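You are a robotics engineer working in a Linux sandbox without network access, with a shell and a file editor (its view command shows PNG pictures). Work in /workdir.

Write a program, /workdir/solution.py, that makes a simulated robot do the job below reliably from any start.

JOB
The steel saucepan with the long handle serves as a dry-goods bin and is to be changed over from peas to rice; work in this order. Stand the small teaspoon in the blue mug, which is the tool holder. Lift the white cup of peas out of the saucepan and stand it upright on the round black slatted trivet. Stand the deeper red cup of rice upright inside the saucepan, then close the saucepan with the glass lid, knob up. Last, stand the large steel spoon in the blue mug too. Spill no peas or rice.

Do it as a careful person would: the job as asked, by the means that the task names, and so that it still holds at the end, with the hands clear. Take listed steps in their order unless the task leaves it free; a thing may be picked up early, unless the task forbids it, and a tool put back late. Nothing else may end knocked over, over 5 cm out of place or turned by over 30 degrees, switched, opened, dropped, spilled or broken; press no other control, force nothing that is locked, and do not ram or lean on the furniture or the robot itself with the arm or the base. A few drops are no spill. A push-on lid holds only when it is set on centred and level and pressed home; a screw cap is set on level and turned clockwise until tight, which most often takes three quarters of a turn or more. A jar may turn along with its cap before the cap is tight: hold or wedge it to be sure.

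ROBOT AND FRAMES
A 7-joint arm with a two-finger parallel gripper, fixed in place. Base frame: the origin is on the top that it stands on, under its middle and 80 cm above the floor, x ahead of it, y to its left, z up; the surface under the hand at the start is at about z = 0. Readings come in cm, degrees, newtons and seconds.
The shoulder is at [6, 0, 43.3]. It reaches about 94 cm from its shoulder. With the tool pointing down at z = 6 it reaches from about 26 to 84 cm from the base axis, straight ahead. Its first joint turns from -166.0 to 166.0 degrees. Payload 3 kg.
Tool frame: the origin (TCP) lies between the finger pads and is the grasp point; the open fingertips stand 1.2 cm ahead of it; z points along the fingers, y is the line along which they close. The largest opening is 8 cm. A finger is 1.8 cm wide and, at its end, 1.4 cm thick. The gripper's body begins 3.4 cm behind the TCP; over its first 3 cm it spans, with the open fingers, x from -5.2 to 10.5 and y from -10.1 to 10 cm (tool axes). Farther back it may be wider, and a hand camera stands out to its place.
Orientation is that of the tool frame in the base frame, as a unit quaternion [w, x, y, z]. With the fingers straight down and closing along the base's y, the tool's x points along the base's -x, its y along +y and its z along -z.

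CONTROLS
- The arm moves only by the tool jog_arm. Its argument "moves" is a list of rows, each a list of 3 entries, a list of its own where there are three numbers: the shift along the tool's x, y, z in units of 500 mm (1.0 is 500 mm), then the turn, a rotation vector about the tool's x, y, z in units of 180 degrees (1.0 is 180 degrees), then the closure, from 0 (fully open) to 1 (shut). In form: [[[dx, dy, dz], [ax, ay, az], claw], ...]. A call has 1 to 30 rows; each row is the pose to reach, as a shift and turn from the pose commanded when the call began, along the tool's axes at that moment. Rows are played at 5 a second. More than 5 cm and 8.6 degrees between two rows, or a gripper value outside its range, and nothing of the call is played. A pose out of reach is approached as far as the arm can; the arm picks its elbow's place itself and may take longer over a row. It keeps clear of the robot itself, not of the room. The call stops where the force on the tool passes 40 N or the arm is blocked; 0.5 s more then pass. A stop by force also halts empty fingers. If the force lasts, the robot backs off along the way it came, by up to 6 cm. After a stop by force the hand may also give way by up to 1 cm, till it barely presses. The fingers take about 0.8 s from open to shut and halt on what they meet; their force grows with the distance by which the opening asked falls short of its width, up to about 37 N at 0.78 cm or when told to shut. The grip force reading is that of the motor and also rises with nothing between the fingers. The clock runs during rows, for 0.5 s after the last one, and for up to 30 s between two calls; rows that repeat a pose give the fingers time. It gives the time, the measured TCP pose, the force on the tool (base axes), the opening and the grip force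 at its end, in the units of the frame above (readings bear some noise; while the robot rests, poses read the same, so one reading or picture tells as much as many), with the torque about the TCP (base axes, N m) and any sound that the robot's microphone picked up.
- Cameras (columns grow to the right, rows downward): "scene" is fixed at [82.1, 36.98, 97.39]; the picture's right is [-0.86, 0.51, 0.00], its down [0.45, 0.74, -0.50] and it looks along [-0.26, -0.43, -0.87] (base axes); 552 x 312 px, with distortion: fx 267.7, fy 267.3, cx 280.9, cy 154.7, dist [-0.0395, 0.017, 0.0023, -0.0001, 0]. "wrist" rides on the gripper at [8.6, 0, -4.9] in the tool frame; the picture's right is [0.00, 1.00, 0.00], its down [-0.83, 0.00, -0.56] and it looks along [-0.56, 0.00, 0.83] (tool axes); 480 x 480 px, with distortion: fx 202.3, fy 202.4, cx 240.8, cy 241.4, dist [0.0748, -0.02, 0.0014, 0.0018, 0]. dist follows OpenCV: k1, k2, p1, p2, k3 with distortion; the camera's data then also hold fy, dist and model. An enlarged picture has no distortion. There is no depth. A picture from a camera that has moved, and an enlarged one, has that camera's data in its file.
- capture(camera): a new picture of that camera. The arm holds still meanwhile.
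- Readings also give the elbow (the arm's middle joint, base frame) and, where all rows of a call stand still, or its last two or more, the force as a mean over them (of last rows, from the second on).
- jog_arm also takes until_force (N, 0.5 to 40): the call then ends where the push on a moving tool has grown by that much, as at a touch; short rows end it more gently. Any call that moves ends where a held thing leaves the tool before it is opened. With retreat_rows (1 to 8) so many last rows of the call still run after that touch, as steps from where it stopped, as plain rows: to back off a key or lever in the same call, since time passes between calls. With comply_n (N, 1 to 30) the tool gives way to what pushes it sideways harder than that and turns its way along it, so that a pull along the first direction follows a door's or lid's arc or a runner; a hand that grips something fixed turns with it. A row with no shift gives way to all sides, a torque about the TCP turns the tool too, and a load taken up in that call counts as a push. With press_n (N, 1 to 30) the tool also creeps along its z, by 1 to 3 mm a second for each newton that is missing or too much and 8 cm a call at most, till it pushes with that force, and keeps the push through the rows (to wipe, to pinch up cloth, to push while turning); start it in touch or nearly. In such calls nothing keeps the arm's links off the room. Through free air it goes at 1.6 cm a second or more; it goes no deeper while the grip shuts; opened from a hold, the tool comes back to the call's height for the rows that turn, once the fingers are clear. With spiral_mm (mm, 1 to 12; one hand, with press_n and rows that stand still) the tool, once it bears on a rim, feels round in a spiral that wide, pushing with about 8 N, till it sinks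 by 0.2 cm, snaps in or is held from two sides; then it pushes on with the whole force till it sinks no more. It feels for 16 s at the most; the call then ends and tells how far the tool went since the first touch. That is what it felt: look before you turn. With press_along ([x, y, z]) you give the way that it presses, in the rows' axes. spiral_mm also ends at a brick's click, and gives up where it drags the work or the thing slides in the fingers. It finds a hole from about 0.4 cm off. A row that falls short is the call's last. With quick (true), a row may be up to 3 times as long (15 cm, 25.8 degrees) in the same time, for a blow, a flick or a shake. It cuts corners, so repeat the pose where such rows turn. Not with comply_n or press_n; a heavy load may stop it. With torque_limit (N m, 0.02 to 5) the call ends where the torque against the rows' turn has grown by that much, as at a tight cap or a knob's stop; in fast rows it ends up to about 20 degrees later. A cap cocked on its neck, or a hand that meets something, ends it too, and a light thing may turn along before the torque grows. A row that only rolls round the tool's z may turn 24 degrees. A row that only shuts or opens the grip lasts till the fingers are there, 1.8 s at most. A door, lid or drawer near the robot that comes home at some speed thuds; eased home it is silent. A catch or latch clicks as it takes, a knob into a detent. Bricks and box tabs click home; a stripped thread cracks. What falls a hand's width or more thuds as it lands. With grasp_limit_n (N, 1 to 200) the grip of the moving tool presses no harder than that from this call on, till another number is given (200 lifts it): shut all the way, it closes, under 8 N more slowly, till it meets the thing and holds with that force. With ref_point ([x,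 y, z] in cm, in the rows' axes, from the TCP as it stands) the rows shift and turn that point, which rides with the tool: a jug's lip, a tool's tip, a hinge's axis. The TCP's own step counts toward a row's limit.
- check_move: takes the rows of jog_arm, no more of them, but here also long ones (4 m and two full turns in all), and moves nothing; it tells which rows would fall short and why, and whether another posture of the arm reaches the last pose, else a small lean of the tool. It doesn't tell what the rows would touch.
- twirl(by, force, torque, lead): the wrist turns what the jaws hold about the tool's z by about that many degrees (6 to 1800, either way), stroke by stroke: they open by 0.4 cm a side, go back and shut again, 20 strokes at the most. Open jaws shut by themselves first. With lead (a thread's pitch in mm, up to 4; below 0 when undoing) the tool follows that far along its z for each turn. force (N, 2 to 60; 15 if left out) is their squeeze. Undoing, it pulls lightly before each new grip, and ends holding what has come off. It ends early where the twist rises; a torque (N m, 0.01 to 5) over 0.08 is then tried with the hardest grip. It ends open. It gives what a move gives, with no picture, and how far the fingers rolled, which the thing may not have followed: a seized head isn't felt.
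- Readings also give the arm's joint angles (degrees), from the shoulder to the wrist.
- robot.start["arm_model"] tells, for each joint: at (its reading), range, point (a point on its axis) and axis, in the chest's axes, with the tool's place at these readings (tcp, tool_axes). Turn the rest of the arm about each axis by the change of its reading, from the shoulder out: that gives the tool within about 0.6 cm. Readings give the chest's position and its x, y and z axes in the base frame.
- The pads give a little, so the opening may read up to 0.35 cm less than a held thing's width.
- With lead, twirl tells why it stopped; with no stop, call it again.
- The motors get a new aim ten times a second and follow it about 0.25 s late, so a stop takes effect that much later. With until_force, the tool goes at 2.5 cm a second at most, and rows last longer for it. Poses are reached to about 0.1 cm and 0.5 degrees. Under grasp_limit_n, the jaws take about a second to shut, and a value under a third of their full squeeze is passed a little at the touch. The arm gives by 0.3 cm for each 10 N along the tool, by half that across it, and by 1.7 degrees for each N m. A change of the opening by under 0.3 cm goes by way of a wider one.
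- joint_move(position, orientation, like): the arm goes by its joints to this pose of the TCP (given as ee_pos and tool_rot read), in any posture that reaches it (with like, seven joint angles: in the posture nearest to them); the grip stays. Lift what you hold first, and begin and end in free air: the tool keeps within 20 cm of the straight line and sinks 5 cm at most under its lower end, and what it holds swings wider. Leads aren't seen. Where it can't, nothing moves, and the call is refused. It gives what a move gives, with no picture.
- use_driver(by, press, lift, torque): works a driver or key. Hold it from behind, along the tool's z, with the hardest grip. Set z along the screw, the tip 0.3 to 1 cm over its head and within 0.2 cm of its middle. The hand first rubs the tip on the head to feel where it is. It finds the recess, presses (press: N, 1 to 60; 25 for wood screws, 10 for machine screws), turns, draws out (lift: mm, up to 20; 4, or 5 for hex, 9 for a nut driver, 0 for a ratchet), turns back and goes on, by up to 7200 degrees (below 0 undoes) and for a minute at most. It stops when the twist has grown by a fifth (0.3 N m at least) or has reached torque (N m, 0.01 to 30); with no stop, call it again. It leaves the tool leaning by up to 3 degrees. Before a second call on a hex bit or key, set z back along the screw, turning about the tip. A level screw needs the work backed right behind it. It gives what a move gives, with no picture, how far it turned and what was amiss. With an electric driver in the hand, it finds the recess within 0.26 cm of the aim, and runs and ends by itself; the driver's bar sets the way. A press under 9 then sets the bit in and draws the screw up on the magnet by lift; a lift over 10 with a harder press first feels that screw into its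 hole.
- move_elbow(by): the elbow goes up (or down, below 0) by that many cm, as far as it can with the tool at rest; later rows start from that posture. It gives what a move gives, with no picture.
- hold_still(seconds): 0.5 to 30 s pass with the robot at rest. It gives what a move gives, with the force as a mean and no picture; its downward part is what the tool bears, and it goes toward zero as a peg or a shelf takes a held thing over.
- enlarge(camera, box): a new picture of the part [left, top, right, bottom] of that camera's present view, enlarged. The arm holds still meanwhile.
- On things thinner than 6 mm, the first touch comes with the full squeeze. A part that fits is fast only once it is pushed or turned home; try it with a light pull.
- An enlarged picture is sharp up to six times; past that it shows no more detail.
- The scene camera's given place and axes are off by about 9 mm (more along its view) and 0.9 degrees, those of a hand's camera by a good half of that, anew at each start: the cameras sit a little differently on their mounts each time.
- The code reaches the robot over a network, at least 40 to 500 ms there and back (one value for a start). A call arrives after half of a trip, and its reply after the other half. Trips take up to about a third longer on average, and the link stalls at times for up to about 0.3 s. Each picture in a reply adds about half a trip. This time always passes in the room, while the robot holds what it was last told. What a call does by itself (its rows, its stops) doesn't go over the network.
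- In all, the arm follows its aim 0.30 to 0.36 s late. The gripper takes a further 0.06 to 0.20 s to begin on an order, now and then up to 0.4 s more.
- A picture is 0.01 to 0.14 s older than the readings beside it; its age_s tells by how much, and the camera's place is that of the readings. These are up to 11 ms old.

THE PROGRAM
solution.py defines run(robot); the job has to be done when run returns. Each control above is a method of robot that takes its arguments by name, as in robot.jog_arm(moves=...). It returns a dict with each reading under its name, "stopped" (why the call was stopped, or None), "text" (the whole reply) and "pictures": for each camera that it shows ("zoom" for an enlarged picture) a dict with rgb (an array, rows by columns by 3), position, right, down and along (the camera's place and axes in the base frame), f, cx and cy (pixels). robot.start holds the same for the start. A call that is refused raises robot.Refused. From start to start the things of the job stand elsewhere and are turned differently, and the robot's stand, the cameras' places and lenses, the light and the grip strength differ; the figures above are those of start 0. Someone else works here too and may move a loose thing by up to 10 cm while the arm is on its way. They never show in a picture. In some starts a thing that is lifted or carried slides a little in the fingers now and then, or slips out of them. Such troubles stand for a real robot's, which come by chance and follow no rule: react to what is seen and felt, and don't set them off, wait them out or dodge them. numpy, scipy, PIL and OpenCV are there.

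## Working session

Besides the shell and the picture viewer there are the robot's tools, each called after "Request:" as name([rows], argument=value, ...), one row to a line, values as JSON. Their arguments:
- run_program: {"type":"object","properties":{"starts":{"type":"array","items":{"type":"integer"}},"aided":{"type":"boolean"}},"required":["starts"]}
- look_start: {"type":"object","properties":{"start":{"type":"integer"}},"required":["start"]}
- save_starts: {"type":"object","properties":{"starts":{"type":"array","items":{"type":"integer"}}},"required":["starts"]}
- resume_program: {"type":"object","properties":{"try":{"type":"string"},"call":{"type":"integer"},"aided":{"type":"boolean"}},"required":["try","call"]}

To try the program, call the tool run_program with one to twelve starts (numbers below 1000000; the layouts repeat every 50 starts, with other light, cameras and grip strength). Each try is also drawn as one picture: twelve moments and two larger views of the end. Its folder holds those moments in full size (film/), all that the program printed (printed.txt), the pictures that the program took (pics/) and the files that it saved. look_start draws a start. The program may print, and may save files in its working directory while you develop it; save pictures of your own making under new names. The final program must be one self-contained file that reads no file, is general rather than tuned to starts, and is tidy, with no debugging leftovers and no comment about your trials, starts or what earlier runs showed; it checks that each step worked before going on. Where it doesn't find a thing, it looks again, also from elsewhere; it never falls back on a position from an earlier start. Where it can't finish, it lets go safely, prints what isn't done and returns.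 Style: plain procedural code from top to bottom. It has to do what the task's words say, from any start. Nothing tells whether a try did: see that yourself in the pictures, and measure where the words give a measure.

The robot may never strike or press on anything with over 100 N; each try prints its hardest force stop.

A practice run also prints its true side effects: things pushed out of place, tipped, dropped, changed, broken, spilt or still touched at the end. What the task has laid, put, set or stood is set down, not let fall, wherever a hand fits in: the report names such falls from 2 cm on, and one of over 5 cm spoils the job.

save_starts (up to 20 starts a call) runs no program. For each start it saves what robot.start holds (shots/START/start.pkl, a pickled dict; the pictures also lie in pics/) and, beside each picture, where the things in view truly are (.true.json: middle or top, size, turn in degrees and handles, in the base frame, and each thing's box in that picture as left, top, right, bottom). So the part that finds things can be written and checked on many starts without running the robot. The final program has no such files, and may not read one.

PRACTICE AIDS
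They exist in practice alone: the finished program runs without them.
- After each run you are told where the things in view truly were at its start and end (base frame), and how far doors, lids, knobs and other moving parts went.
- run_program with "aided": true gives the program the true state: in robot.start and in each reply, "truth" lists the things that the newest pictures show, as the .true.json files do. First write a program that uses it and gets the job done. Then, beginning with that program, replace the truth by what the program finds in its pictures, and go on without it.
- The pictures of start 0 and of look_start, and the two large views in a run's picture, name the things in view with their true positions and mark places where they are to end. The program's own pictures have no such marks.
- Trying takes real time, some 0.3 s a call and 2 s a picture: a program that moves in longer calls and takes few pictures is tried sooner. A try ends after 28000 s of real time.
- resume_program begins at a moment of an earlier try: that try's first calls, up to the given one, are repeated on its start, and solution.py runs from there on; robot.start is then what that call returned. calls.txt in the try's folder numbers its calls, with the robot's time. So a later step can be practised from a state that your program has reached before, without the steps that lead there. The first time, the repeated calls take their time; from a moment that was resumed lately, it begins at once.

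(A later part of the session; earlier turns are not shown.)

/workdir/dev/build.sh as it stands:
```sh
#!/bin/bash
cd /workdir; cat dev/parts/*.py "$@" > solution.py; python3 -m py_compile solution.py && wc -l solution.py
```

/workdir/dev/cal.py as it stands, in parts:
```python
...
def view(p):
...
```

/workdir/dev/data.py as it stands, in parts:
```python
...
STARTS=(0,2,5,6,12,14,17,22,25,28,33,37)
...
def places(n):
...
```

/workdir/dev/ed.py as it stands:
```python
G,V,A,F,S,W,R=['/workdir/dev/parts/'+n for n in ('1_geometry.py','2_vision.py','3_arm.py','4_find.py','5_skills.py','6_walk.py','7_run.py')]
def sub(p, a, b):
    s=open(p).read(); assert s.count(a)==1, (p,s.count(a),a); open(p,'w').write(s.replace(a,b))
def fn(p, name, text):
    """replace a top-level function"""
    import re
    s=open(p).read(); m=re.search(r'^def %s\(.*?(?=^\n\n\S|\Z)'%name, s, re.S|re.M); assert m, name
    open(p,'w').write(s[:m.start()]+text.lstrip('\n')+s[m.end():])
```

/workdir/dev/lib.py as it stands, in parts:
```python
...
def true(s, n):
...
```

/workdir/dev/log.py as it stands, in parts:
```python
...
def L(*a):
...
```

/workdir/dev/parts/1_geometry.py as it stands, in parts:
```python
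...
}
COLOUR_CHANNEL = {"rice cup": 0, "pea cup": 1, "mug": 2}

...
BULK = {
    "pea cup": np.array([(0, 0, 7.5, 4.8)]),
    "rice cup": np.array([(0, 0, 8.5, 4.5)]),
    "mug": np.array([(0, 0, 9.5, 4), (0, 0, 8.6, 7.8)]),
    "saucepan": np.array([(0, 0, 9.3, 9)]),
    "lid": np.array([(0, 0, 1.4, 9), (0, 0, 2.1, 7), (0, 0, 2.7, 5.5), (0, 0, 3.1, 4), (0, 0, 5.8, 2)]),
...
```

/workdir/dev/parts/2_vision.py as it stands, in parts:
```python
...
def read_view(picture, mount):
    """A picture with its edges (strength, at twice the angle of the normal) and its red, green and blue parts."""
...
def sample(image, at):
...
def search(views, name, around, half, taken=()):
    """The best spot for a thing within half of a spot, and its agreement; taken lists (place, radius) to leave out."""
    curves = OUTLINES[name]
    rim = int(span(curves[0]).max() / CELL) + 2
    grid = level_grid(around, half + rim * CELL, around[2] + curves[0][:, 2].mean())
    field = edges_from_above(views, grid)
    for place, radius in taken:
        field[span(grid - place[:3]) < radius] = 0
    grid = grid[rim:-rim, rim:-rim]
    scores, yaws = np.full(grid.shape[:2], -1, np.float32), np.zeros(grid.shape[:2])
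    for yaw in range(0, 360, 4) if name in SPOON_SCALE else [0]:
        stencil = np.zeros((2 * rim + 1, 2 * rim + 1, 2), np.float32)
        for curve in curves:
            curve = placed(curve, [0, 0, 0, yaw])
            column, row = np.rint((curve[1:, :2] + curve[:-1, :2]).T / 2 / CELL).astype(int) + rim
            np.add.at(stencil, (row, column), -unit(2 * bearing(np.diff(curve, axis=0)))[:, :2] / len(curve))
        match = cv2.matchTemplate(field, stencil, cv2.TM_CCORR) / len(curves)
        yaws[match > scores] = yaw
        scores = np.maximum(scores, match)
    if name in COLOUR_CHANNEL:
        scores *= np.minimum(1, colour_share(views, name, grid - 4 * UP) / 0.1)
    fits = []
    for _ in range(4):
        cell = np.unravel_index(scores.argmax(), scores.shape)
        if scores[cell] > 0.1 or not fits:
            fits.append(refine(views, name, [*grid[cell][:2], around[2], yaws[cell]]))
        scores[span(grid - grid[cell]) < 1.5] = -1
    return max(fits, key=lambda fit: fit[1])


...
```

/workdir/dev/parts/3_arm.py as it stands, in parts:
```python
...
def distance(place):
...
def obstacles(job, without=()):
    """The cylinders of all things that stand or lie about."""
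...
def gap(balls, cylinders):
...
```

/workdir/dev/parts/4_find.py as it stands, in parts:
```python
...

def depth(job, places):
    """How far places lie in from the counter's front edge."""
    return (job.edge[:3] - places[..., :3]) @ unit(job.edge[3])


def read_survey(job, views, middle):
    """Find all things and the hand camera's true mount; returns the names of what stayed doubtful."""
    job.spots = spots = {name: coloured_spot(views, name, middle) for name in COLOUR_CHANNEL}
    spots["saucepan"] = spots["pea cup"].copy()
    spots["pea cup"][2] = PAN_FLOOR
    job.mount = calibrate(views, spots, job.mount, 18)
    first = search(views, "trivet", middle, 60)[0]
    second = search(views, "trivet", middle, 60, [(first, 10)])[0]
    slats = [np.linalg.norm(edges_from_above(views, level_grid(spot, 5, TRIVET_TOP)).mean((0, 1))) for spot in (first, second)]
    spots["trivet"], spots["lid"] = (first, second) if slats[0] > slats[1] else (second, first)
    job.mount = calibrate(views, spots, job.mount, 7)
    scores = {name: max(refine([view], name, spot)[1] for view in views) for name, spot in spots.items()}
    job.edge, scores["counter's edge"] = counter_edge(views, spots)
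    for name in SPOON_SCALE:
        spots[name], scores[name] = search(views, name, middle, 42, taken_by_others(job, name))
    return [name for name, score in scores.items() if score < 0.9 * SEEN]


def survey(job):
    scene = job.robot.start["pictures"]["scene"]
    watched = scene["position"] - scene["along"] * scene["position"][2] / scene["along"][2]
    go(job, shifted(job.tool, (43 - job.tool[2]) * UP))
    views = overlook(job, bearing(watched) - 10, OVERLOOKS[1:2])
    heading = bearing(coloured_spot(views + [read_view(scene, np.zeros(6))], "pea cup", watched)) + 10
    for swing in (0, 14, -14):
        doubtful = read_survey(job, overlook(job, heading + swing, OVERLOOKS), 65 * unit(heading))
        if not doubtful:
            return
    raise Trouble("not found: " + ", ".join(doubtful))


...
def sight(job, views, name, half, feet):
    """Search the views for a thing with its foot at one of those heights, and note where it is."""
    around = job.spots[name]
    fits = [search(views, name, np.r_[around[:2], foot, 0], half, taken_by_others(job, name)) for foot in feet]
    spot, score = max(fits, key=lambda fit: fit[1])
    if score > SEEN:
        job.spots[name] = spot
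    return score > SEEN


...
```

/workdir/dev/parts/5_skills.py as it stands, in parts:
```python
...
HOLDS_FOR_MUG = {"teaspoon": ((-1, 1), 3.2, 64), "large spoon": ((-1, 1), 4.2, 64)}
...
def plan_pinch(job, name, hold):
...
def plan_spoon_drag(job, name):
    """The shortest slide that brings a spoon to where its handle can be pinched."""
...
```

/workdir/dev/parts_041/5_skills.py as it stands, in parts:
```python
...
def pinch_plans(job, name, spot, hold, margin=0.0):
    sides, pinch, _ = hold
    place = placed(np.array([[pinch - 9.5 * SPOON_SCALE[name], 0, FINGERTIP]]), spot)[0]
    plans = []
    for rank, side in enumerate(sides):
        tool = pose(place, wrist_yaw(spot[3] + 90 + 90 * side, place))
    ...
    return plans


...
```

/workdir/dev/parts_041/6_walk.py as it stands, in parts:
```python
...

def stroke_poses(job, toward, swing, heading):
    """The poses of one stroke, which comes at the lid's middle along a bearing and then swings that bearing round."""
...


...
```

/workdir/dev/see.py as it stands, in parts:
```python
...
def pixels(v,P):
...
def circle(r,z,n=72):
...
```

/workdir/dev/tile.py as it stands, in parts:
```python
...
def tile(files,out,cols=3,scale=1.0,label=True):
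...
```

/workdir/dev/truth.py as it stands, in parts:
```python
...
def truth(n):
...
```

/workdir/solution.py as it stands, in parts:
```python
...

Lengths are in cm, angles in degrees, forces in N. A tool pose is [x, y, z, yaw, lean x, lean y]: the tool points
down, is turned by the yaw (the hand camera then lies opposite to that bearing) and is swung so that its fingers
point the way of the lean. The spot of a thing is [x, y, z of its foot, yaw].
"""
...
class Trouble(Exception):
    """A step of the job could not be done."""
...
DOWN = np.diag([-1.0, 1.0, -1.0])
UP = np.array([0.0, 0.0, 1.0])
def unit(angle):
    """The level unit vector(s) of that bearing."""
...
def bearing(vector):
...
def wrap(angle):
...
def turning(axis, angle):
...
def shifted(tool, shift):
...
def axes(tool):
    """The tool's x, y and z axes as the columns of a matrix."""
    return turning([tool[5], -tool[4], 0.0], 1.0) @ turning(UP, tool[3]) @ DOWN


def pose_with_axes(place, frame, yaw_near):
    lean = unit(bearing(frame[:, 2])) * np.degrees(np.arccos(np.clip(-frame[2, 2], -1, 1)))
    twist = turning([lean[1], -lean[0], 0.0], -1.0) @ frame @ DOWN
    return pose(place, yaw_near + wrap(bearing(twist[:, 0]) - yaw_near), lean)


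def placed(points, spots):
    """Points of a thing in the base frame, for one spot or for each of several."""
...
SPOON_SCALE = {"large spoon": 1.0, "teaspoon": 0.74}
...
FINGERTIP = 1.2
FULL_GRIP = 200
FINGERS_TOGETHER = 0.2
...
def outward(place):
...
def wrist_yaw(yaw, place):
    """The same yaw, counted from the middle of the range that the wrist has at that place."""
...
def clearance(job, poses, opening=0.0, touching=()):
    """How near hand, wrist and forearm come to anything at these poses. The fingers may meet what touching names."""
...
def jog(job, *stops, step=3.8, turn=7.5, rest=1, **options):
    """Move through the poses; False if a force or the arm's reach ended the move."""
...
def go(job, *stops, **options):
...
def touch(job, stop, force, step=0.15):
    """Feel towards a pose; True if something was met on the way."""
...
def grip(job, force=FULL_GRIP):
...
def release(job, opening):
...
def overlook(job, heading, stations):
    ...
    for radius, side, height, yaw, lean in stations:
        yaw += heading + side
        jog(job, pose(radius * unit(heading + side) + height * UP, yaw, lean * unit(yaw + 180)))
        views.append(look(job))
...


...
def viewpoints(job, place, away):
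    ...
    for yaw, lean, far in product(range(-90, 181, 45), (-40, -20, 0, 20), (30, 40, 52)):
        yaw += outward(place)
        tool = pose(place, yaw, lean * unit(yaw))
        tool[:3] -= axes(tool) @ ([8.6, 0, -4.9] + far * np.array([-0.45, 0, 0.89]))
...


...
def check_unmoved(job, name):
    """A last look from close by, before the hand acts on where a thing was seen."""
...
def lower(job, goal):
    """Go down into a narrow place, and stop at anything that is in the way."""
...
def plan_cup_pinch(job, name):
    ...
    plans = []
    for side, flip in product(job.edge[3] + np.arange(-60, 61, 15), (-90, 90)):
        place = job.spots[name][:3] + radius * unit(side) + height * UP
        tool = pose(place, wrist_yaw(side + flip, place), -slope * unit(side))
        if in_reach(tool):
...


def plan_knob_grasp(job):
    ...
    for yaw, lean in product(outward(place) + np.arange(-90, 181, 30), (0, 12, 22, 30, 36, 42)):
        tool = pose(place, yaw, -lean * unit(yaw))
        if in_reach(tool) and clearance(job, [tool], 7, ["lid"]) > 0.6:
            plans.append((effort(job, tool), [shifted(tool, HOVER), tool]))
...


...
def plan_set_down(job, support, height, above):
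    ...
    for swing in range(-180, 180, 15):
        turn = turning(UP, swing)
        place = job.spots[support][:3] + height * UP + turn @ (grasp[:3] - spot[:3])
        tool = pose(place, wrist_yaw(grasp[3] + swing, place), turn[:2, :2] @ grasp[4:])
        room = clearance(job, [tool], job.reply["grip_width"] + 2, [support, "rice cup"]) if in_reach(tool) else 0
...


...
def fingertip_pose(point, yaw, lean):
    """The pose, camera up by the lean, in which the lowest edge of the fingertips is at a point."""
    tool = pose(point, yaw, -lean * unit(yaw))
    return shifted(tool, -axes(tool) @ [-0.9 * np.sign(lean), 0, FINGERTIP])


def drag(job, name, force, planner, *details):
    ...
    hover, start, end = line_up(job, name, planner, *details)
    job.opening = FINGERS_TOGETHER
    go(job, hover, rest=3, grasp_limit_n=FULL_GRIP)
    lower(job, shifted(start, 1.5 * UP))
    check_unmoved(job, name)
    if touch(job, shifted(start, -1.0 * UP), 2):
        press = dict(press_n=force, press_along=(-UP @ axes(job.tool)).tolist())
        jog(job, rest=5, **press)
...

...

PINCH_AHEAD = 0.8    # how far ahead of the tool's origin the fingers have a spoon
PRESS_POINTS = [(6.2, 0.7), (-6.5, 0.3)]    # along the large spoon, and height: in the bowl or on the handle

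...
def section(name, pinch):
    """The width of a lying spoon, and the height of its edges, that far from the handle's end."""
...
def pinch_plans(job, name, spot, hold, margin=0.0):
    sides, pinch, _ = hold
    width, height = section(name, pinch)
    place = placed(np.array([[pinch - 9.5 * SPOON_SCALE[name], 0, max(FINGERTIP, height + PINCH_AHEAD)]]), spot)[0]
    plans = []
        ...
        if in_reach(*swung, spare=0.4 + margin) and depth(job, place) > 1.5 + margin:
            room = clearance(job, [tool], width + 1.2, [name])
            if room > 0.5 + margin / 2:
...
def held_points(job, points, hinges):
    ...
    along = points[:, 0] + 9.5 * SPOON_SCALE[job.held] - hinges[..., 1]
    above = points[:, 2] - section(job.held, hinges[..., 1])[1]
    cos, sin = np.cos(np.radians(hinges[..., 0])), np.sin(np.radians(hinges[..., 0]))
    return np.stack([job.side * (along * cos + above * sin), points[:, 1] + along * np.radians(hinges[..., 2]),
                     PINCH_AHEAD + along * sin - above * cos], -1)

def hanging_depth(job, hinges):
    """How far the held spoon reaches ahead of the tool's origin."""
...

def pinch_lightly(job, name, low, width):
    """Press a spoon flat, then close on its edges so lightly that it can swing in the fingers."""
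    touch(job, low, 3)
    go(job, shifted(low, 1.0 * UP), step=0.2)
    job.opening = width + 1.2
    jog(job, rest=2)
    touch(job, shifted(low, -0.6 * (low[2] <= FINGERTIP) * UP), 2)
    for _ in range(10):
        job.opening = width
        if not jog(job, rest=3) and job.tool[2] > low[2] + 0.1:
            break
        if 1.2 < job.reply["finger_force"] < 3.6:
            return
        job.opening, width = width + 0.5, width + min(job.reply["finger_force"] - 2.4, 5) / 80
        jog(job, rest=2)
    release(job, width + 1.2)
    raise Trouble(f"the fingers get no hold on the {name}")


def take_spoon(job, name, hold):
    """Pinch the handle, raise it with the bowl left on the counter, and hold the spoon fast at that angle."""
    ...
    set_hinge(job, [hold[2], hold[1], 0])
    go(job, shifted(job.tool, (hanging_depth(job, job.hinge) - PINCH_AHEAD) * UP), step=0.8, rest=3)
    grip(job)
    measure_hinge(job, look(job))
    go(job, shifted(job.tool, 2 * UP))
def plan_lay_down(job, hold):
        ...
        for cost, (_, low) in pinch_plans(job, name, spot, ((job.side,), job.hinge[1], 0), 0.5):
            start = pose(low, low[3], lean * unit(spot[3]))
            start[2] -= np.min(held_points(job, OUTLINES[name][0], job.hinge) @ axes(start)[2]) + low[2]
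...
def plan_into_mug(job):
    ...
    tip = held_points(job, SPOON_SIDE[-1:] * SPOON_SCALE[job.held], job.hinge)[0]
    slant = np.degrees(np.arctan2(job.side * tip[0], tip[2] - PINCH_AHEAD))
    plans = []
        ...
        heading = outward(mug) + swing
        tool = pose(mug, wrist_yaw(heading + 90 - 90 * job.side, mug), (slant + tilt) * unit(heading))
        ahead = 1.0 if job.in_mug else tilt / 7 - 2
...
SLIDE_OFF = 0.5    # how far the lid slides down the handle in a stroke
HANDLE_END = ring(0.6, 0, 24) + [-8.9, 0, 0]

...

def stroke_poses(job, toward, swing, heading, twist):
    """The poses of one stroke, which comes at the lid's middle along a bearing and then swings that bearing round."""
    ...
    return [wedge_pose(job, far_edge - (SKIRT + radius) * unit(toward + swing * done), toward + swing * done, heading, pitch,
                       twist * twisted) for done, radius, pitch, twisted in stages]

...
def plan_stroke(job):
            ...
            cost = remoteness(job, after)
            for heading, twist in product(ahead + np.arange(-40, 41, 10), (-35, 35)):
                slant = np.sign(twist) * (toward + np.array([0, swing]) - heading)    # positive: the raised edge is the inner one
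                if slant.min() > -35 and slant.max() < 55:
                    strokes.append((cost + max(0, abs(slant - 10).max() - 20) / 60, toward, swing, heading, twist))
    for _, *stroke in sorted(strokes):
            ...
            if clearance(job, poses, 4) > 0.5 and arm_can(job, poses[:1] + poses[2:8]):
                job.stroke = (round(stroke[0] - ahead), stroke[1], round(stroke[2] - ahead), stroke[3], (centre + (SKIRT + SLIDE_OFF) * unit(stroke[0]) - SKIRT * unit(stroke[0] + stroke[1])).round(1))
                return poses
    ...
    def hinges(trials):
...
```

```bash
cd /workdir; cp -r dev/parts dev/parts_048
cat > /tmp/e.py <<'E'
import sys; sys.path.insert(0,'dev')
from ed import *
# ---- lean in the tool's own frame
sub(G, '''Lengths are in cm, angles in degrees, forces in N. A tool pose is [x, y, z, yaw, lean x, lean y]: the tool points
down, is turned by the yaw (the hand camera then lies opposite to that bearing) and is swung so that its fingers
point the way of the lean. The spot of a thing is [x, y, z of its foot, yaw].''',
'''Lengths are in cm, angles in degrees, forces in N. A tool pose is [x, y, z, yaw, lean, roll]: the tool points down
with its camera opposite to the bearing of the yaw; the lean swings its fingers towards that bearing, the roll to
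the left of it. The spot of a thing is [x, y, z of its foot, yaw].''')
fn(G, 'pose', '''
def pose(place, yaw, lean=0.0, roll=0.0):
    return np.array([*place[:3], yaw, lean, roll], float)
''')
sub(G, 'return turning([tool[5], -tool[4], 0.0], 1.0) @ turning(UP, tool[3]) @ DOWN', 'return turning(UP, tool[3]) @ turning([tool[5], -tool[4], 0.0], 1.0) @ DOWN')
fn(G, 'pose_with_axes', '''
def pose_with_axes(place, frame, yaw_near):
    toward, tilt = bearing(frame[:, 2]), np.degrees(np.arccos(np.clip(-frame[2, 2], -1, 1)))
    yaw = bearing(turning(unit(toward + 90), tilt) @ frame @ DOWN[0])
    return pose(place, yaw_near + wrap(yaw - yaw_near), *tilt * unit(toward - yaw)[:2])
''')
sub(F, '''        yaw += heading + side
        jog(job, pose(radius * unit(heading + side) + height * UP, yaw, lean * unit(yaw + 180)))''',
'''        jog(job, pose(radius * unit(heading + side) + height * UP, heading + side + yaw, -lean))''')
sub(F, '''        yaw += outward(place)
        tool = pose(place, yaw, lean * unit(yaw))''', '''        tool = pose(place, outward(place) + yaw, lean)''')
sub(S, '''    for side, flip in product(job.edge[3] + np.arange(-60, 61, 15), (-90, 90)):''', '''    for side, flip in product(job.edge[3] + np.arange(-60, 61, 15), (-1, 1)):''')
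sub(S, 'pose(place, wrist_yaw(side + flip, place), -slope * unit(side))', 'pose(place, wrist_yaw(side + 90 * flip, place), 0, slope * flip)')
sub(S, 'tool = pose(place, yaw, -lean * unit(yaw))\n        if in_reach', 'tool = pose(place, yaw, -lean)\n        if in_reach')
sub(S, '''        turn = turning(UP, swing)
        place = job.spots[support][:3] + height * UP + turn @ (grasp[:3] - spot[:3])
        tool = pose(place, wrist_yaw(grasp[3] + swing, place), turn[:2, :2] @ grasp[4:])''',
'''        place = job.spots[support][:3] + height * UP + turning(UP, swing) @ (grasp[:3] - spot[:3])
        tool = pose(place, wrist_yaw(grasp[3] + swing, place), *grasp[4:])''')
sub(S, 'tool = pose(point, yaw, -lean * unit(yaw))', 'tool = pose(point, yaw, -lean)')
sub(S, 'pose(low, low[3], lean * unit(spot[3]))', 'pose(low, low[3], -job.side * lean)')
sub(S, '(slant + tilt) * unit(heading))', 'job.side * (slant + tilt))')
# ---- fingertips always on the counter
sub(S, 'PINCH_AHEAD = 0.8    # how far ahead of the tool\'s origin the fingers have a spoon\n', '')
sub(S, '''    width, height = section(name, pinch)
    place = placed(np.array([[pinch - 9.5 * SPOON_SCALE[name], 0, max(FINGERTIP, height + PINCH_AHEAD)]]), spot)[0]''',
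'''    place = placed(np.array([[pinch - 9.5 * SPOON_SCALE[name], 0, FINGERTIP]]), spot)[0]''')
sub(S, 'room = clearance(job, [tool], width + 1.2, [name])', 'room = clearance(job, [tool], section(name, pinch)[0] + 1.2, [name])')
sub(S, '''    above = points[:, 2] - section(job.held, hinges[..., 1])[1]
''', '''    height = section(job.held, hinges[..., 1])[1]
    above = points[:, 2] - height
''')
sub(S, 'PINCH_AHEAD + along * sin - above * cos], -1)', 'FINGERTIP - height + along * sin - above * cos], -1)')
sub(S, 'tip[2] - PINCH_AHEAD))', 'tip[2] - FINGERTIP))')
fn(S, 'pinch_lightly', '''
def pinch_lightly(job, name, low, width):
    """Press a spoon flat, then close on its edges so lightly that it can swing in the fingers."""
    touch(job, low, 3)
    go(job, shifted(job.tool, 0.6 * UP), step=0.2)
    job.opening = width + 1.2
    jog(job, rest=2)
    touch(job, shifted(low, -0.6 * UP), 2)
    for _ in range(10):
        job.opening = width
        if job.tool[2] > low[2] + 0.4:
            break
        jog(job, rest=3)
        if 1.2 < job.reply["finger_force"] < 3.6:
            return
        job.opening, width = width + 0.5, width + min(job.reply["finger_force"] - 2.4, 5) / 80
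        jog(job, rest=2)
    release(job, width + 1.2)
    raise Trouble(f"the fingers get no hold on the {name}")
''')
sub(S, '''    job.opening = FINGERS_TOGETHER
    go(job, hover, rest=3, grasp_limit_n=FULL_GRIP)
    lower(job, shifted(low, 1.2 * UP))
    check_unmoved(job, name)
    pinch_lightly(job, name, low, section(name, hold[1])[0])
''', '''    width, height = section(name, hold[1])
    job.opening = FINGERS_TOGETHER
    go(job, hover, rest=3, grasp_limit_n=FULL_GRIP)
    lower(job, shifted(low, (height + 1) * UP))
    check_unmoved(job, name)
    pinch_lightly(job, name, low, width)
''')
sub(S, '''    go(job, shifted(job.tool, (hanging_depth(job, job.hinge) - PINCH_AHEAD) * UP), step=0.8, rest=3)
    grip(job)
''', '''    go(job, shifted(job.tool, (hanging_depth(job, job.hinge) - FINGERTIP) * UP), step=0.8, rest=3)
    job.opening = FINGERS_TOGETHER    # from so narrow an opening the gripper takes no notice of an order to shut
    jog(job, rest=3)
''')
# ---- one twist only
sub(W, 'HANDLE_END = ', 'TWIST = -35    # of the handle, which raises its right edge\nHANDLE_END = ')
sub(W, 'def stroke_poses(job, toward, swing, heading, twist):', 'def stroke_poses(job, toward, swing, heading):')
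sub(W, 'twist * twisted)', 'TWIST * twisted)')
sub(W, '''            for heading, twist in product(ahead + np.arange(-40, 41, 10), (-35, 35)):
                slant = np.sign(twist) * (toward + np.array([0, swing]) - heading)    # positive: the raised edge is the inner one
                if slant.min() > -35 and slant.max() < 55:
                    strokes.append((cost + max(0, abs(slant - 10).max() - 20) / 60, toward, swing, heading, twist))''',
'''            for heading in ahead + np.arange(-40, 41, 5):
                slant = heading - toward - np.array([0, swing])    # positive: the raised edge is the inner one
                if slant.min() > -36 and slant.max() < 55:
                    strokes.append((cost + max(0, abs(slant - 10).max() - 20) / 60, toward, swing, heading))''')
sub(W, 'round(stroke[2] - ahead), stroke[3], ', 'round(stroke[2] - ahead), ')
E
python3 /tmp/e.py; grep -n PINCH_AHEAD dev/parts/*; dev/build.sh; python3 - <<'E'
import sys; sys.path.insert(0,'/workdir')
from solution import *
rng=np.random.default_rng(0)
for _ in range(5):
    t=np.r_[1,2,3,rng.uniform(-180,180),rng.uniform(-40,40,2)]
    print(np.abs(pose_with_axes(t,axes(t),t[3])-t).max())
print(axes(pose([0,0,0],90,30))[:,2], axes(pose([0,0,0],0,0,30))[:,2])
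# cup: side=90, flip=1 -> yaw 180, fingers should point toward -unit(side)
print(axes(pose([0,0,0],180,0,8))[:,2], axes(pose([0,0,0],0,0,-8))[:,2])
E
```

```text
1163 solution.py
1.4210854715202004e-14
7.105427357601002e-15
1.0658141036401503e-14
1.4210854715202004e-14
7.105427357601002e-15
[ 1.11022302e-16  5.00000000e-01 -8.66025404e-01] [ 0.         0.5       -0.8660254]
[-1.70437893e-17 -1.39173101e-01 -9.90268069e-01] [ 0.         -0.1391731  -0.99026807]
```

```bash
cd /workdir; cat dev/truth.py; cat dev/data.py | head -40; python3 -c "
import json;d=json.load(open('shots/12/pics/000_scene.true.json'));print(d if isinstance(d,list) else list(d.keys()));" | cut -c1-1500
```

```text
import json,numpy as np,glob
def truth(n):
    T={}
    for f in glob.glob(f'/workdir/shots/{n}/pics/*.true.json'):
        for t in json.load(open(f))['things']: T[t['name']]=t
    return T
if __name__=='__main__':
  for n in range(40):
    T=truth(n);l=T['saucepan lid']['centre'];d=np.hypot(l[0]-6,l[1])
    f=lambda k:'%5.1f %5.1f %4d'%(*T[k]['centre'][:2],T[k]['yaw']) if k in T else '-'
    print('%2d d%5.1f'%(n,d),'lid',f('saucepan lid')[:11],'|pan',f('cup of peas')[:4],'|sp',f('spoon'),'|ts',f('teaspoon'),'|mug',f('mug'),'|rice',f('cup of rice')[:11],'|tr',f('trivet')[:11])
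import pickle,numpy as np,sys,cv2
sys.path.insert(0,'/workdir/dev')
from truth import truth
STARTS=(0,2,5,6,12,14,17,22,25,28,33,37)
def survey(n):
    return pickle.load(open(f'/workdir/runs/027_start{n}/survey.pkl','rb'))
def places(n):
    T={}
    for p in survey(n):
        for t in p['truth']: T[t['name']]=t
    u=lambda d:np.array([np.cos(np.radians(d)),np.sin(np.radians(d))])
    c=lambda k:np.array(T[k]['centre'][:2])
    return {'peas':c('cup of peas'),'rice':c('cup of rice'),'mug':c('mug')-1.9*u(T['mug']['yaw']),'pan':c('saucepan')-8.3*u(T['saucepan']['yaw']),
      'lid':c('saucepan lid'),'trivet':c('trivet'),'spoon':np.r_[c('spoon'),T['spoon']['yaw']],'teaspoon':np.r_[c('teaspoon'),T['teaspoon']['yaw']],'mugyaw':T['mug']['yaw'],'panyaw':T['saucepan']['yaw']}
['time_s', 'things']
```

```bash
cd /workdir; cat > dev/offline.py <<'E'
import sys; sys.path.insert(0,'/workdir'); sys.path.insert(0,'/workdir/dev')
import numpy as np, importlib.util
src=''.join(open(f).read() for f in sorted(__import__('glob').glob('/workdir/dev/parts/*.py')))
M={}; exec(compile(src,'parts','exec'),M); globals().update({k:v for k,v in M.items() if not k.startswith('__')})
M['arm_can']=lambda job,stops: True
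M['choose']=lambda job,plans: min(plans,key=lambda p:p[0])[1] if plans else None
from truth import truth
def make(n):
    T=truth(n); c=lambda k,z=0: np.r_[T[k]['centre'][:2],z,0.]
    S={}
    S['pea cup']=c('cup of peas',.5); S['saucepan']=c('cup of peas'); S['rice cup']=c('cup of rice'); S['lid']=c('saucepan lid'); S['trivet']=c('trivet')
    S['mug']=c('mug')-1.9*np.r_[unit(np.float64(T['mug']['yaw'])),0]
    for a,b in (('large spoon','spoon'),('teaspoon','teaspoon')): S[a]=np.r_[T[b]['centre'][:2],0,T[b]['yaw']]
    across=T['saucepan']['yaw']+180.
    job=SimpleNamespace(spots=S,in_mug=[],held=None,load=None,opening=8.,attempt=0,tool=pose([60,0,40],45),edge=np.r_[S['saucepan'][:3]+32.85*unit(np.float64(across)),across])
    job.mugyaw=T['mug']['yaw']
    return job
def after_cups(job):
    S=job.spots; S.pop('teaspoon',0); job.in_mug=['teaspoon']
    S['pea cup']=np.r_[S['trivet'][:2],1.8,0]; S['rice cup']=np.r_[S['saucepan'][:2],.5,0]
def after_lid(job): job.spots['lid']=np.r_[job.spots['saucepan'][:2],9.1,0]
def way(job,name):
    if plan_pinch(job,name,HOLDS_FOR_MUG[name]): return '.'
    return 'd' if plan_spoon_drag(job,name) else 'X'
E
cat > /tmp/o1.py <<'E'
import sys; sys.path.insert(0,'/workdir/dev')
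from offline import *
import time
rng=np.random.default_rng(1)
for n in range(int(sys.argv[1]),40,2):
    try: job=make(n)
    except KeyError as e: print(n,'missing',e); continue
    out='%2d d%5.1f '%(n,distance(job.spots['lid'])); bad=[]
    for name,prep in (('teaspoon',None),('large spoon',after_cups),('large spoon',after_lid)):
        if prep: prep(job)
        home=job.spots[name].copy(); out+=' | '+way(job,name)+' '
        for k in range(5):
            for _ in range(100):
                s=home+np.r_[rng.uniform(4,10)*unit(np.float64(rng.uniform(0,360))),rng.uniform(-15,15)]
                balls=np.c_[placed(BULK[name][:,:3]*[1,1,0],s),BULK[name][:,3]]
                if gap(balls,obstacles(job,[name]))>-0.3 and depth(job,balls).min()>0.8 and depth(job,balls).max()<28: break
            job.spots[name]=s; w=way(job,name); out+=w
            if w=='X': bad.append((name[0],s.round().tolist()))
        job.spots[name]=home
    print(out,bad,flush=True)
E
(timeout 560 python3 /tmp/o1.py 0 > /tmp/o0.txt &) ; timeout 560 python3 /tmp/o1.py 1 > /tmp/o1.txt; sleep 10; sort -n /tmp/o0.txt /tmp/o1.txt
```

```text
 0 d 85.2  | d d.Xdd | . ...dd | . ..d.. [('t', [75.0, -1.0, 0.0, -6.0])]
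 1 d 84.8  | . ..... | . dd.d. | . d.ddd []
 2 d113.1  | . d..d. | d dddd. | X ddddX [('l', [85.0, -7.0, 0.0, 10.0])]
 3 d 90.3  | . ddd.. | . ..... | . ..... []
 4 d100.3  | . ..... | . dd.d. | . dddd. []
 5 d109.3  | X dX.XX | d ..ddd | d d.d.d [('t', [93.0, 1.0, 0.0, 74.0]), ('t', [90.0, 6.0, 0.0, 75.0]), ('t', [84.0, -5.0, 0.0, 83.0])]
 6 d 92.1  | . d..d. | d .dddd | d .dddd []
 7 d 96.5  | . ..... | d d.d.. | d ..dd. []
 8 d 87.5  | d ..... | . .d... | . .d... []
 9 d 83.3  | . dd.d. | d XddX. | d .dddd [('l', [52.0, 6.0, 0.0, 67.0]), ('l', [54.0, -2.0, 0.0, 75.0])]
10 d 93.2  | d .dd.. | d ddddd | d d.ddd []
11 d 81.6  | . ....d | d dX..d | d d.d.. [('l', [49.0, -8.0, 0.0, -191.0])]
12 d105.5  | d ..ddd | d d.ddd | d d.ddd []
13 d 90.6  | . ....d | . ..... | . ..... []
14 d108.1  | . .dddd | . ..... | . ..... []
15 d 79.5  | d dddd. | . ..... | . ..... []
16 d 88.4  | . ..... | d dddd. | d dddd. []
17 d 79.2  | . ..... | d dd... | d ddddd []
18 d 98.9  | . dd.dd | d ...dd | d ..X.. [('l', [71.0, -8.0, 0.0, -15.0])]
19 d102.9  | d dd.Xd | . ..d.. | . dd.dd [('t', [82.0, -11.0, 0.0, -13.0])]
20 d 84.4  | . d..d. | . dXddd | . dXddd [('l', [52.0, -1.0, 0.0, 53.0]), ('l', [51.0, 2.0, 0.0, 52.0])]
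21 d 87.9  | . dd.dd | . ..... | . ..... []
22 d101.6  | . ..... | d d.ddd | d ddddd []
23 d 87.5  | . ..ddd | . .ddXd | d dddd. [('l', [47.0, 3.0, 0.0, 56.0])]
24 d 83.3  | . d.... | d dddd. | d ddd.d []
25 d104.3  | d d.ddX | . ddddd | . ..... [('t', [69.0, 57.0, 0.0, 63.0])]
26 d 85.7  | . ..... | . ..... | . .d... []
27 d110.6  | d dXddd | d Xdddd | d .d.dd [('t', [84.0, -2.0, 0.0, 181.0]), ('l', [76.0, -9.0, 0.0, 186.0])]
28 d110.2  | d dddXd | d ddddd | d ddddd [('t', [96.0, 6.0, 0.0, 183.0])]
29 d 89.6  | . .d... | . ..... | . ..d.. []
30 d 86.7  | . ..... | d ddX.. | d .d.Xd [('l', [56.0, -10.0, 0.0, -8.0]), ('l', [55.0, -11.0, 0.0, -10.0])]
31 d107.6  | . ddddd | d ddddd | d Xdddd [('l', [74.0, -10.0, 0.0, -5.0])]
32 d104.0  | d Xd... | . d...d | . dddd. [('t', [89.0, -3.0, 0.0, 3.0])]
33 d107.4  | . ....d | d ddddd | d ddddd []
34 d 90.9  | . ..... | . d.... | . d..d. []
35 d 91.9  | . .dd.d | d dd... | d .d..X [('l', [64.0, -7.0, 0.0, 172.0])]
36 d 96.5  | . ...dd | . ..... | . d.... []
37 d110.8  | . d..dd | d ddddd | d d.ddd []
38 d 87.9  | . d.... | . .d... | . d.... []
39 d 85.6  | . ..... | . ..... | . ..... []
```

```bash
cd /workdir; cat > dev/plot.py <<'E'
import cv2, numpy as np
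def draw(M, job, poses=None, title=''):
    s=5; im=np.full((60*s,115*s,3),255,np.uint8)
    R=M['turning']([0,0,1.],90-job.edge[3])
    px=lambda p:(int(((R@np.r_[p[:2],0])[0]-12)*s),int((20-(R@np.r_[p[:2],0])[1])*s))
    for c in M['obstacles'](job): cv2.circle(im,px(c),max(1,int(c[3]*s)),(0,0,0),1)
    y=px(job.edge)[1]; cv2.line(im,(0,y),(999,y),(0,0,255),1)
    cv2.circle(im,px(np.array([6.,0])),int(77.5*s),(0,180,0),1)
    if poses:
        for p in poses[1:]:
            for b in M['carried'](M['HAND'],p)[:-3]: cv2.circle(im,px(b),1,(255,0,0),-1)
            cv2.circle(im,px(p),3,(255,0,255),-1)
    cv2.putText(im,title,(3,12),0,.45,(0,0,0),1); cv2.rectangle(im,(0,0),(115*s-1,60*s-1),(128,128,128),1)
    return im
E
cat > /tmp/o2.py <<'E'
import sys; sys.path.insert(0,'/workdir/dev')
from offline import *
from plot import draw
from tile import tile
cases=[(5,0,None),(2,2,None),(0,0,[75,-1,0,-6]),(9,1,[52,6,0,67]),(20,2,[52,-1,0,53]),(27,0,[84,-2,0,181]),(18,2,[71,-8,0,-15]),(19,0,[82,-11,0,-13]),(32,0,[89,-3,0,3]),(35,2,[64,-7,0,172]),(23,1,[47,3,0,56]),(25,0,[69,57,0,63])]
ims=[]
for n,st,s in cases:
    job=make(n); name='teaspoon' if st==0 else 'large spoon'
    if st>0: after_cups(job)
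    if st>1: after_lid(job)
    if s: job.spots[name]=np.array(s,float)
    p=plan_spoon_drag(job,name)
    ims.append(draw(M,job,p,'%d %s %s'%(n,name,bool(p))))
tile(ims,'/workdir/dev/a.png',3)
E
python3 /tmp/o2.py
```

```text
(no output)
```

View /workdir/dev/a.png

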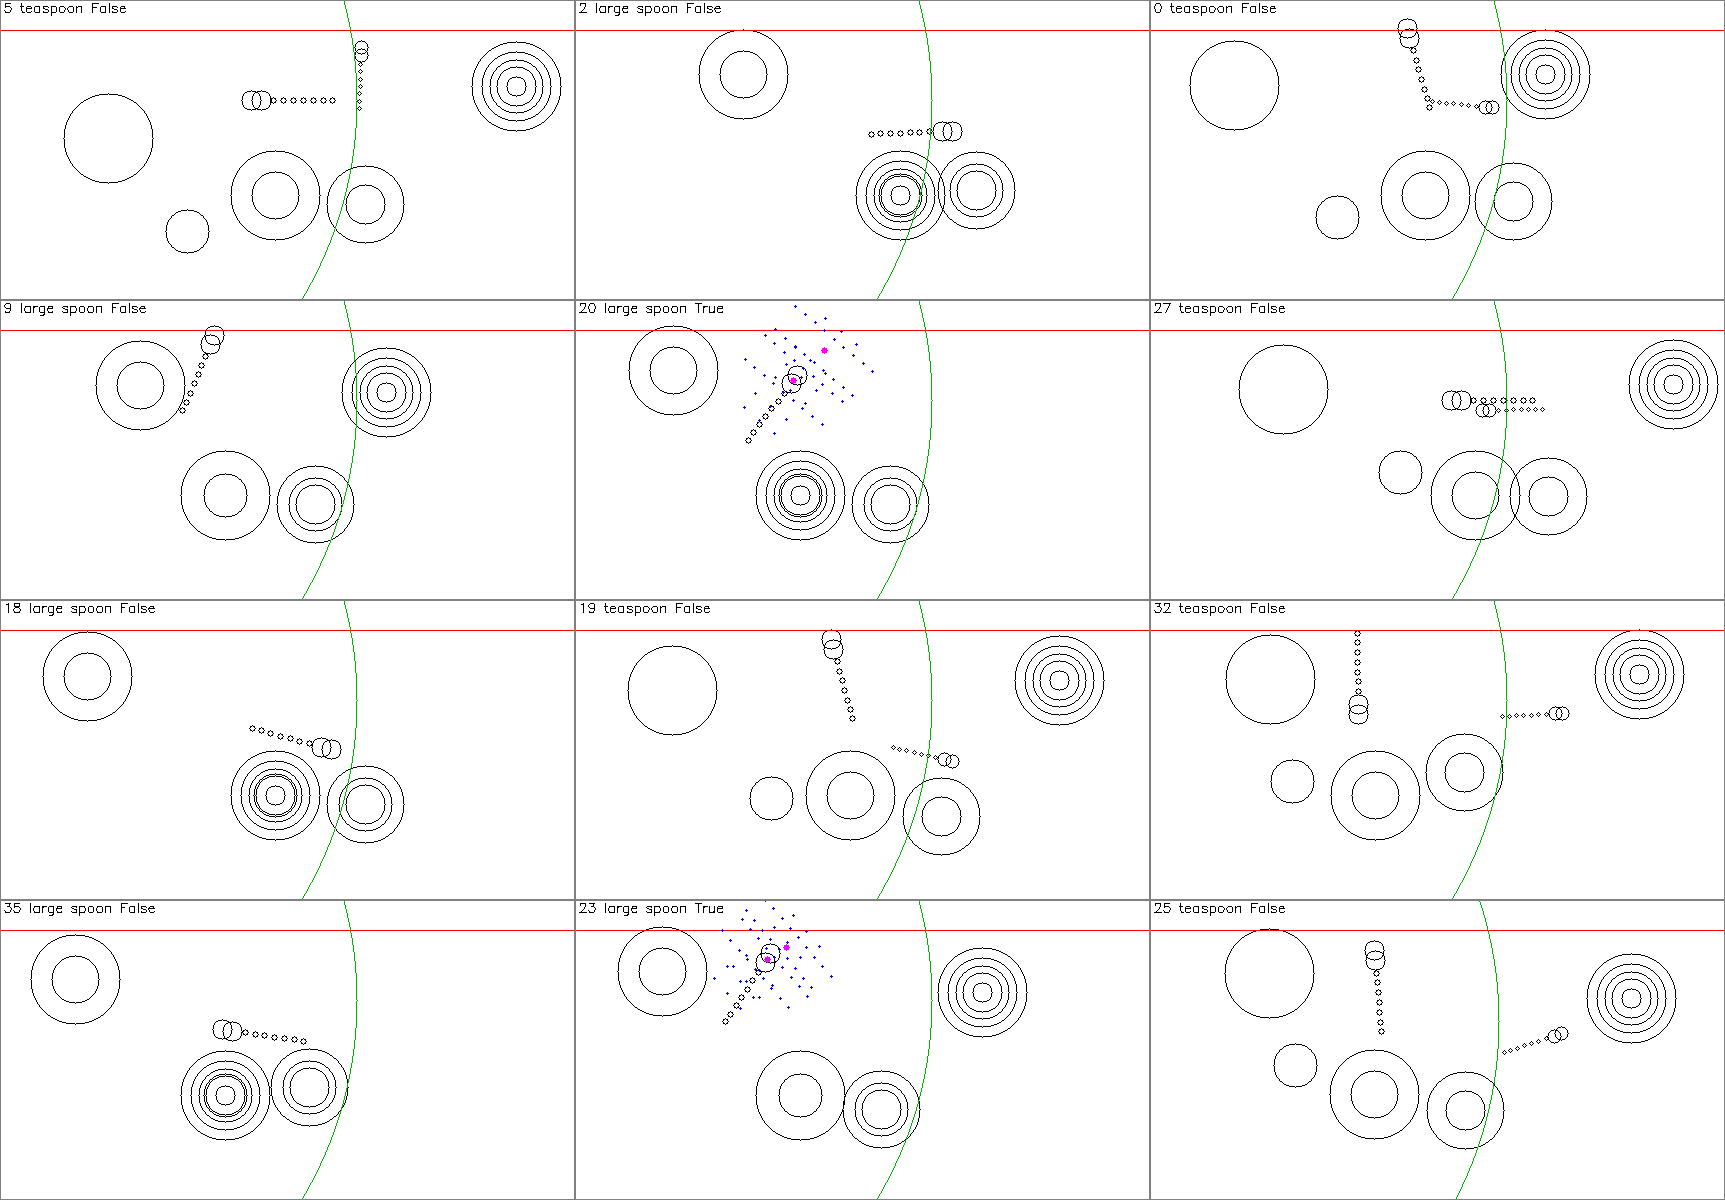

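```bash
cd /workdir; ls runs/027_start*/survey.pkl | wc -l; cat dev/t_see.py; python3 - <<'E'
import sys; sys.path.insert(0,'dev')
from truth import truth
print([ (n,truth(n)['mug']['yaw']) for n in range(40)])
print(truth(0)['mug'])
E
```

```text
12
import sys,time;sys.path.insert(0,'/workdir/dev')
from data import *
for f in ('1_geometry','2_vision'): exec(open(f'/workdir/dev/parts/{f}.py').read())
KEY={'pea cup':'peas','rice cup':'rice','mug':'mug','saucepan':'pan','lid':'lid','trivet':'trivet','large spoon':'spoon','teaspoon':'teaspoon'}
for n in map(int,sys.argv[1:]) if sys.argv[1:] else STARTS:
    t0=time.time();L=places(n);mount=np.zeros(6)
    views=[read_view(p,mount) for p in survey(n)]
    b0=bearing(views[1].place)-15;mid=np.r_[65*unit(b0),0]
    spots={};sc={}
    for name in COLOUR_CHANNEL:
        grid=level_grid(mid,55,4.5);sh=colour_share(views,name,grid);spots[name]=np.r_[grid[np.unravel_index(sh.argmax(),sh.shape)][:2],0,0];sc[name]=sh.max()
    print(n,'colour',[(round(float(sc[k]),2),round(float(np.hypot(*(spots[k][:2]-L[KEY[k]]))),1)) for k in spots])
    spots['saucepan']=spots['pea cup'].copy();spots['pea cup'][2]=PAN_FLOOR
    mount=calibrate(views,spots,mount,18)
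    a,sa=search(views,'trivet',mid,60);b,sb=search(views,'trivet',mid,60,[(a,10)])
    sl=[np.linalg.norm(edges_from_above(views,level_grid(c,5,1.6)).mean((0,1))) for c in (a,b)]
    if sl[0]<sl[1]: a,b=b,a
    spots['trivet']=a;spots['lid']=refine(views,'lid',b,8)[0]
    mount=calibrate(views,spots,mount,5)
    for k in spots: sc[k]=refine(views,k,spots[k])[1]
    spots['cooking pot'],sc['cooking pot']=search(views,'cooking pot',spots['saucepan'],55)
    taken=[(spots[k],span(OUTLINES[k][0]).max()+.3) for k in ('lid','trivet','saucepan')]
    for k in SPOON_SCALE:
        spots[k],sc[k]=search(views,k,mid,42,taken)
        taken+=[(p,2.3) for p in placed(np.array([[5.5,0,0],[7.3,0,0]]),spots[k])]
    print('  ',np.round(sl,2),' '.join('%s %.2f/%.2f'%(KEY[k],np.hypot(*(spots[k][:2]-L[KEY[k]][:2])),sc[k]) for k in KEY),'yaw',[round(float(wrap(spots[k][3]-L[KEY[k]][2])),1) for k in SPOON_SCALE],'pot',np.round(spots['cooking pot'][:2]-L['pan'],1),round(float(sc['cooking pot']),2),'%.1fs'%(time.time()-t0))
[(0, -116.0), (1, -90.0), (2, -86.0), (3, -90.0), (4, -90.0), (5, -90.0), (6, -87.0), (7, -103.0), (8, -73.0), (9, -90.0), (10, 93.0), (11, -90.0), (12, -45.0), (13, -90.0), (14, -92.0), (15, 83.0), (16, -90.0), (17, -93.0), (18, -90.0), (19, 94.0), (20, -90.0), (21, 98.0), (22, -90.0), (23, 80.0), (24, 97.0), (25, -134.0), (26, 91.0), (27, 3.0), (28, 85.0), (29, 87.0), (30, -180.0), (31, -90.0), (32, -109.0), (33, -71.0), (34, -90.0), (35, -82.0), (36, -90.0), (37, 68.0), (38, -3.0), (39, -84.0)]
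{'name': 'mug', 'centre': [83.8, -22.1, 4.8], 'size': [11.6, 7.8, 9.5], 'yaw': -116.0, 'tilt': 0, 'foot_top_z': [0.0, 9.5], 'handles': [[81.5, -26.9, 5.6]], 'box': [185, 149, 211, 181]}
```

```bash
cd /workdir; cat > /tmp/e.py <<'E'
import sys; sys.path.insert(0,'dev')
from ed import *
sub(G, '"mug": np.array([(0, 0, 9.5, 4), (0, 0, 8.6, 7.8)]),', '"mug": np.array([(0, 0, 9.5, 4), (5.8, 0, 8.6, 2.4)]),')
sub(G, 'COLOUR_CHANNEL = {', 'MUG_HANDLE = np.array([(5.6, 0, 7.9), (6.6, 0, 7.3), (7.2, 0, 6.2), (7.2, 0, 5), (6.6, 0, 3.8)])\nCOLOUR_CHANNEL = {')
sub(V, 'for yaw in range(0, 360, 4) if name in SPOON_SCALE else [0]:', 'for yaw in range(0, 360, 4) if name in SPOON_SCALE else [around[3]]:')
sub(F, 'np.r_[around[:2], foot, 0], half', 'np.r_[around[:2], foot, around[3]], half')
sub(F, '''def depth(job, places):''', '''def handle_bearing(views, mug):
    """The way that the mug's handle points."""
    trials = np.array([[*mug[:3], yaw] for yaw in range(0, 360, 4)])
    blue = [sample(view.colours, pixels(view, placed(MUG_HANDLE, trials)))[..., COLOUR_CHANNEL["mug"]] for view in views]
    return trials[np.mean(blue, (0, 2)).argmax(), 3]


def depth(job, places):''')
sub(F, '''    scores = {name: max(''', '''    spots["mug"][3] = handle_bearing(views, spots["mug"])
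    scores = {name: max(''')
sub(F, '65 * unit(heading))', 'np.r_[65 * unit(heading), 0])')
E
python3 /tmp/e.py; cat > /tmp/o3.py <<'E'
import sys; sys.path.insert(0,'/workdir/dev')
from offline import *
from data import STARTS, survey as sv, places
for n in STARTS[int(sys.argv[1])::2]:
    job=SimpleNamespace(mount=np.zeros(6),held=None); L=places(n)
    views=[read_view(p,job.mount) for p in sv(n)]
    b0=bearing(views[1].place)-15
    d=read_survey(job,views,np.r_[65*unit(b0),0])
    mug=job.spots['mug']
    trials = np.array([[*mug[:3], yaw] for yaw in range(0, 360, 4)])
    blue = np.mean([sample(view.colours, pixels(view, placed(MUG_HANDLE, trials)))[..., 2] for view in views],(0,2))
    far=abs(wrap(trials[:,3]-L['mugyaw']))>25
    print(n,len(views),d,mug[3],wrap(mug[3]-L['mugyaw']),blue.max().round(2),blue[far].max().round(2),flush=True)
E
(python3 /tmp/o3.py 0 > /tmp/o0.txt 2>&1 &) ; python3 /tmp/o3.py 1 > /tmp/o1.txt 2>&1; sleep 15; cat /tmp/o0.txt /tmp/o1.txt
```

```text
0 6 [] 244.0 0.0 0.58 0.39
5 6 [] 140.0 -130.0 0.63 0.63
12 6 [] 316.0 1.0 0.61 0.6
17 6 [] 268.0 1.0 0.78 0.13
25 6 [] 224.0 -2.0 0.76 0.5
33 6 [] 288.0 -1.0 0.69 0.22
2 6 [] 276.0 2.0 0.47 0.3
6 6 [] 272.0 -1.0 0.46 0.38
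14 6 [] 268.0 0.0 0.47 0.29
22 6 [] 128.0 -142.0 0.46 0.46
28 6 [] 160.0 75.0 0.61 0.61
37 6 [] 140.0 72.0 0.46 0.46
```

```bash
cd /workdir; cat > /tmp/o3.py <<'E'
import sys; sys.path.insert(0,'/workdir/dev')
from offline import *
from data import STARTS, survey as sv, places
import pickle
out={}
for n in STARTS[int(sys.argv[1])::2]:
    job=SimpleNamespace(mount=np.zeros(6),held=None); L=places(n)
    views=[read_view(p,job.mount) for p in sv(n)]
    b0=bearing(views[1].place)-15
    d=read_survey(job,views,np.r_[65*unit(b0),0])
    out[n]=(job.mount,job.spots)
pickle.dump(out,open('/workdir/dev/mounts%s.pkl'%sys.argv[1],'wb'))
E
(python3 /tmp/o3.py 0 &) ; python3 /tmp/o3.py 1; sleep 15
cat > /tmp/o4.py <<'E'
import sys; sys.path.insert(0,'/workdir/dev')
from offline import *
from data import STARTS, survey as sv, places
import pickle
D={**pickle.load(open('/workdir/dev/mounts0.pkl','rb')),**pickle.load(open('/workdir/dev/mounts1.pkl','rb'))}
for n in STARTS:
    mount,spots=D[n]; L=places(n); mug=spots['mug']
    views=[read_view(p,mount) for p in sv(n)]
    trials = np.array([[*mug[:3], yaw] for yaw in range(0, 360, 4)])
    blue = np.array([sample(view.colours, pixels(view, placed(MUG_HANDLE, trials)))[..., 2] for view in views])
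    far=abs(wrap(trials[:,3]-L['mugyaw']))>25
    o=''
    for k in (4,5,7):
        r=np.mean(np.maximum(0,blue-np.maximum(np.roll(blue,k,1),np.roll(blue,-k,1))),(0,2))
        o+=' | %4.0f %.2f %.2f'%(wrap(trials[r.argmax(),3]-L['mugyaw']),r.max(),r[far].max())
    print(n,o)
E
python3 /tmp/o4.py
```

```text
0  |    0 0.46 0.10 |    0 0.44 0.13 |    0 0.45 0.22
2  |    2 0.39 0.14 |    2 0.40 0.16 |    2 0.46 0.22
5  |    2 0.36 0.04 |    2 0.39 0.09 |   -2 0.45 0.20
6  |   -1 0.45 0.03 |   -1 0.46 0.05 |   -1 0.46 0.09
12  |    1 0.41 0.08 |    1 0.49 0.09 |    1 0.50 0.17
14  |    0 0.42 0.12 |    0 0.41 0.14 |    0 0.43 0.19
17  |    1 0.57 0.03 |    1 0.65 0.03 |    1 0.72 0.03
22  |    2 0.41 0.04 |   -2 0.42 0.07 |    2 0.45 0.15
25  |   -2 0.36 0.04 |   -2 0.39 0.06 |   -2 0.37 0.10
28  |   -1 0.31 0.25 |   -1 0.34 0.32 |   75 0.42 0.42
33  |   -1 0.64 0.07 |   -1 0.59 0.08 |   -1 0.62 0.08
37  |   -4 0.25 0.14 |   -4 0.28 0.16 |    0 0.27 0.23
```

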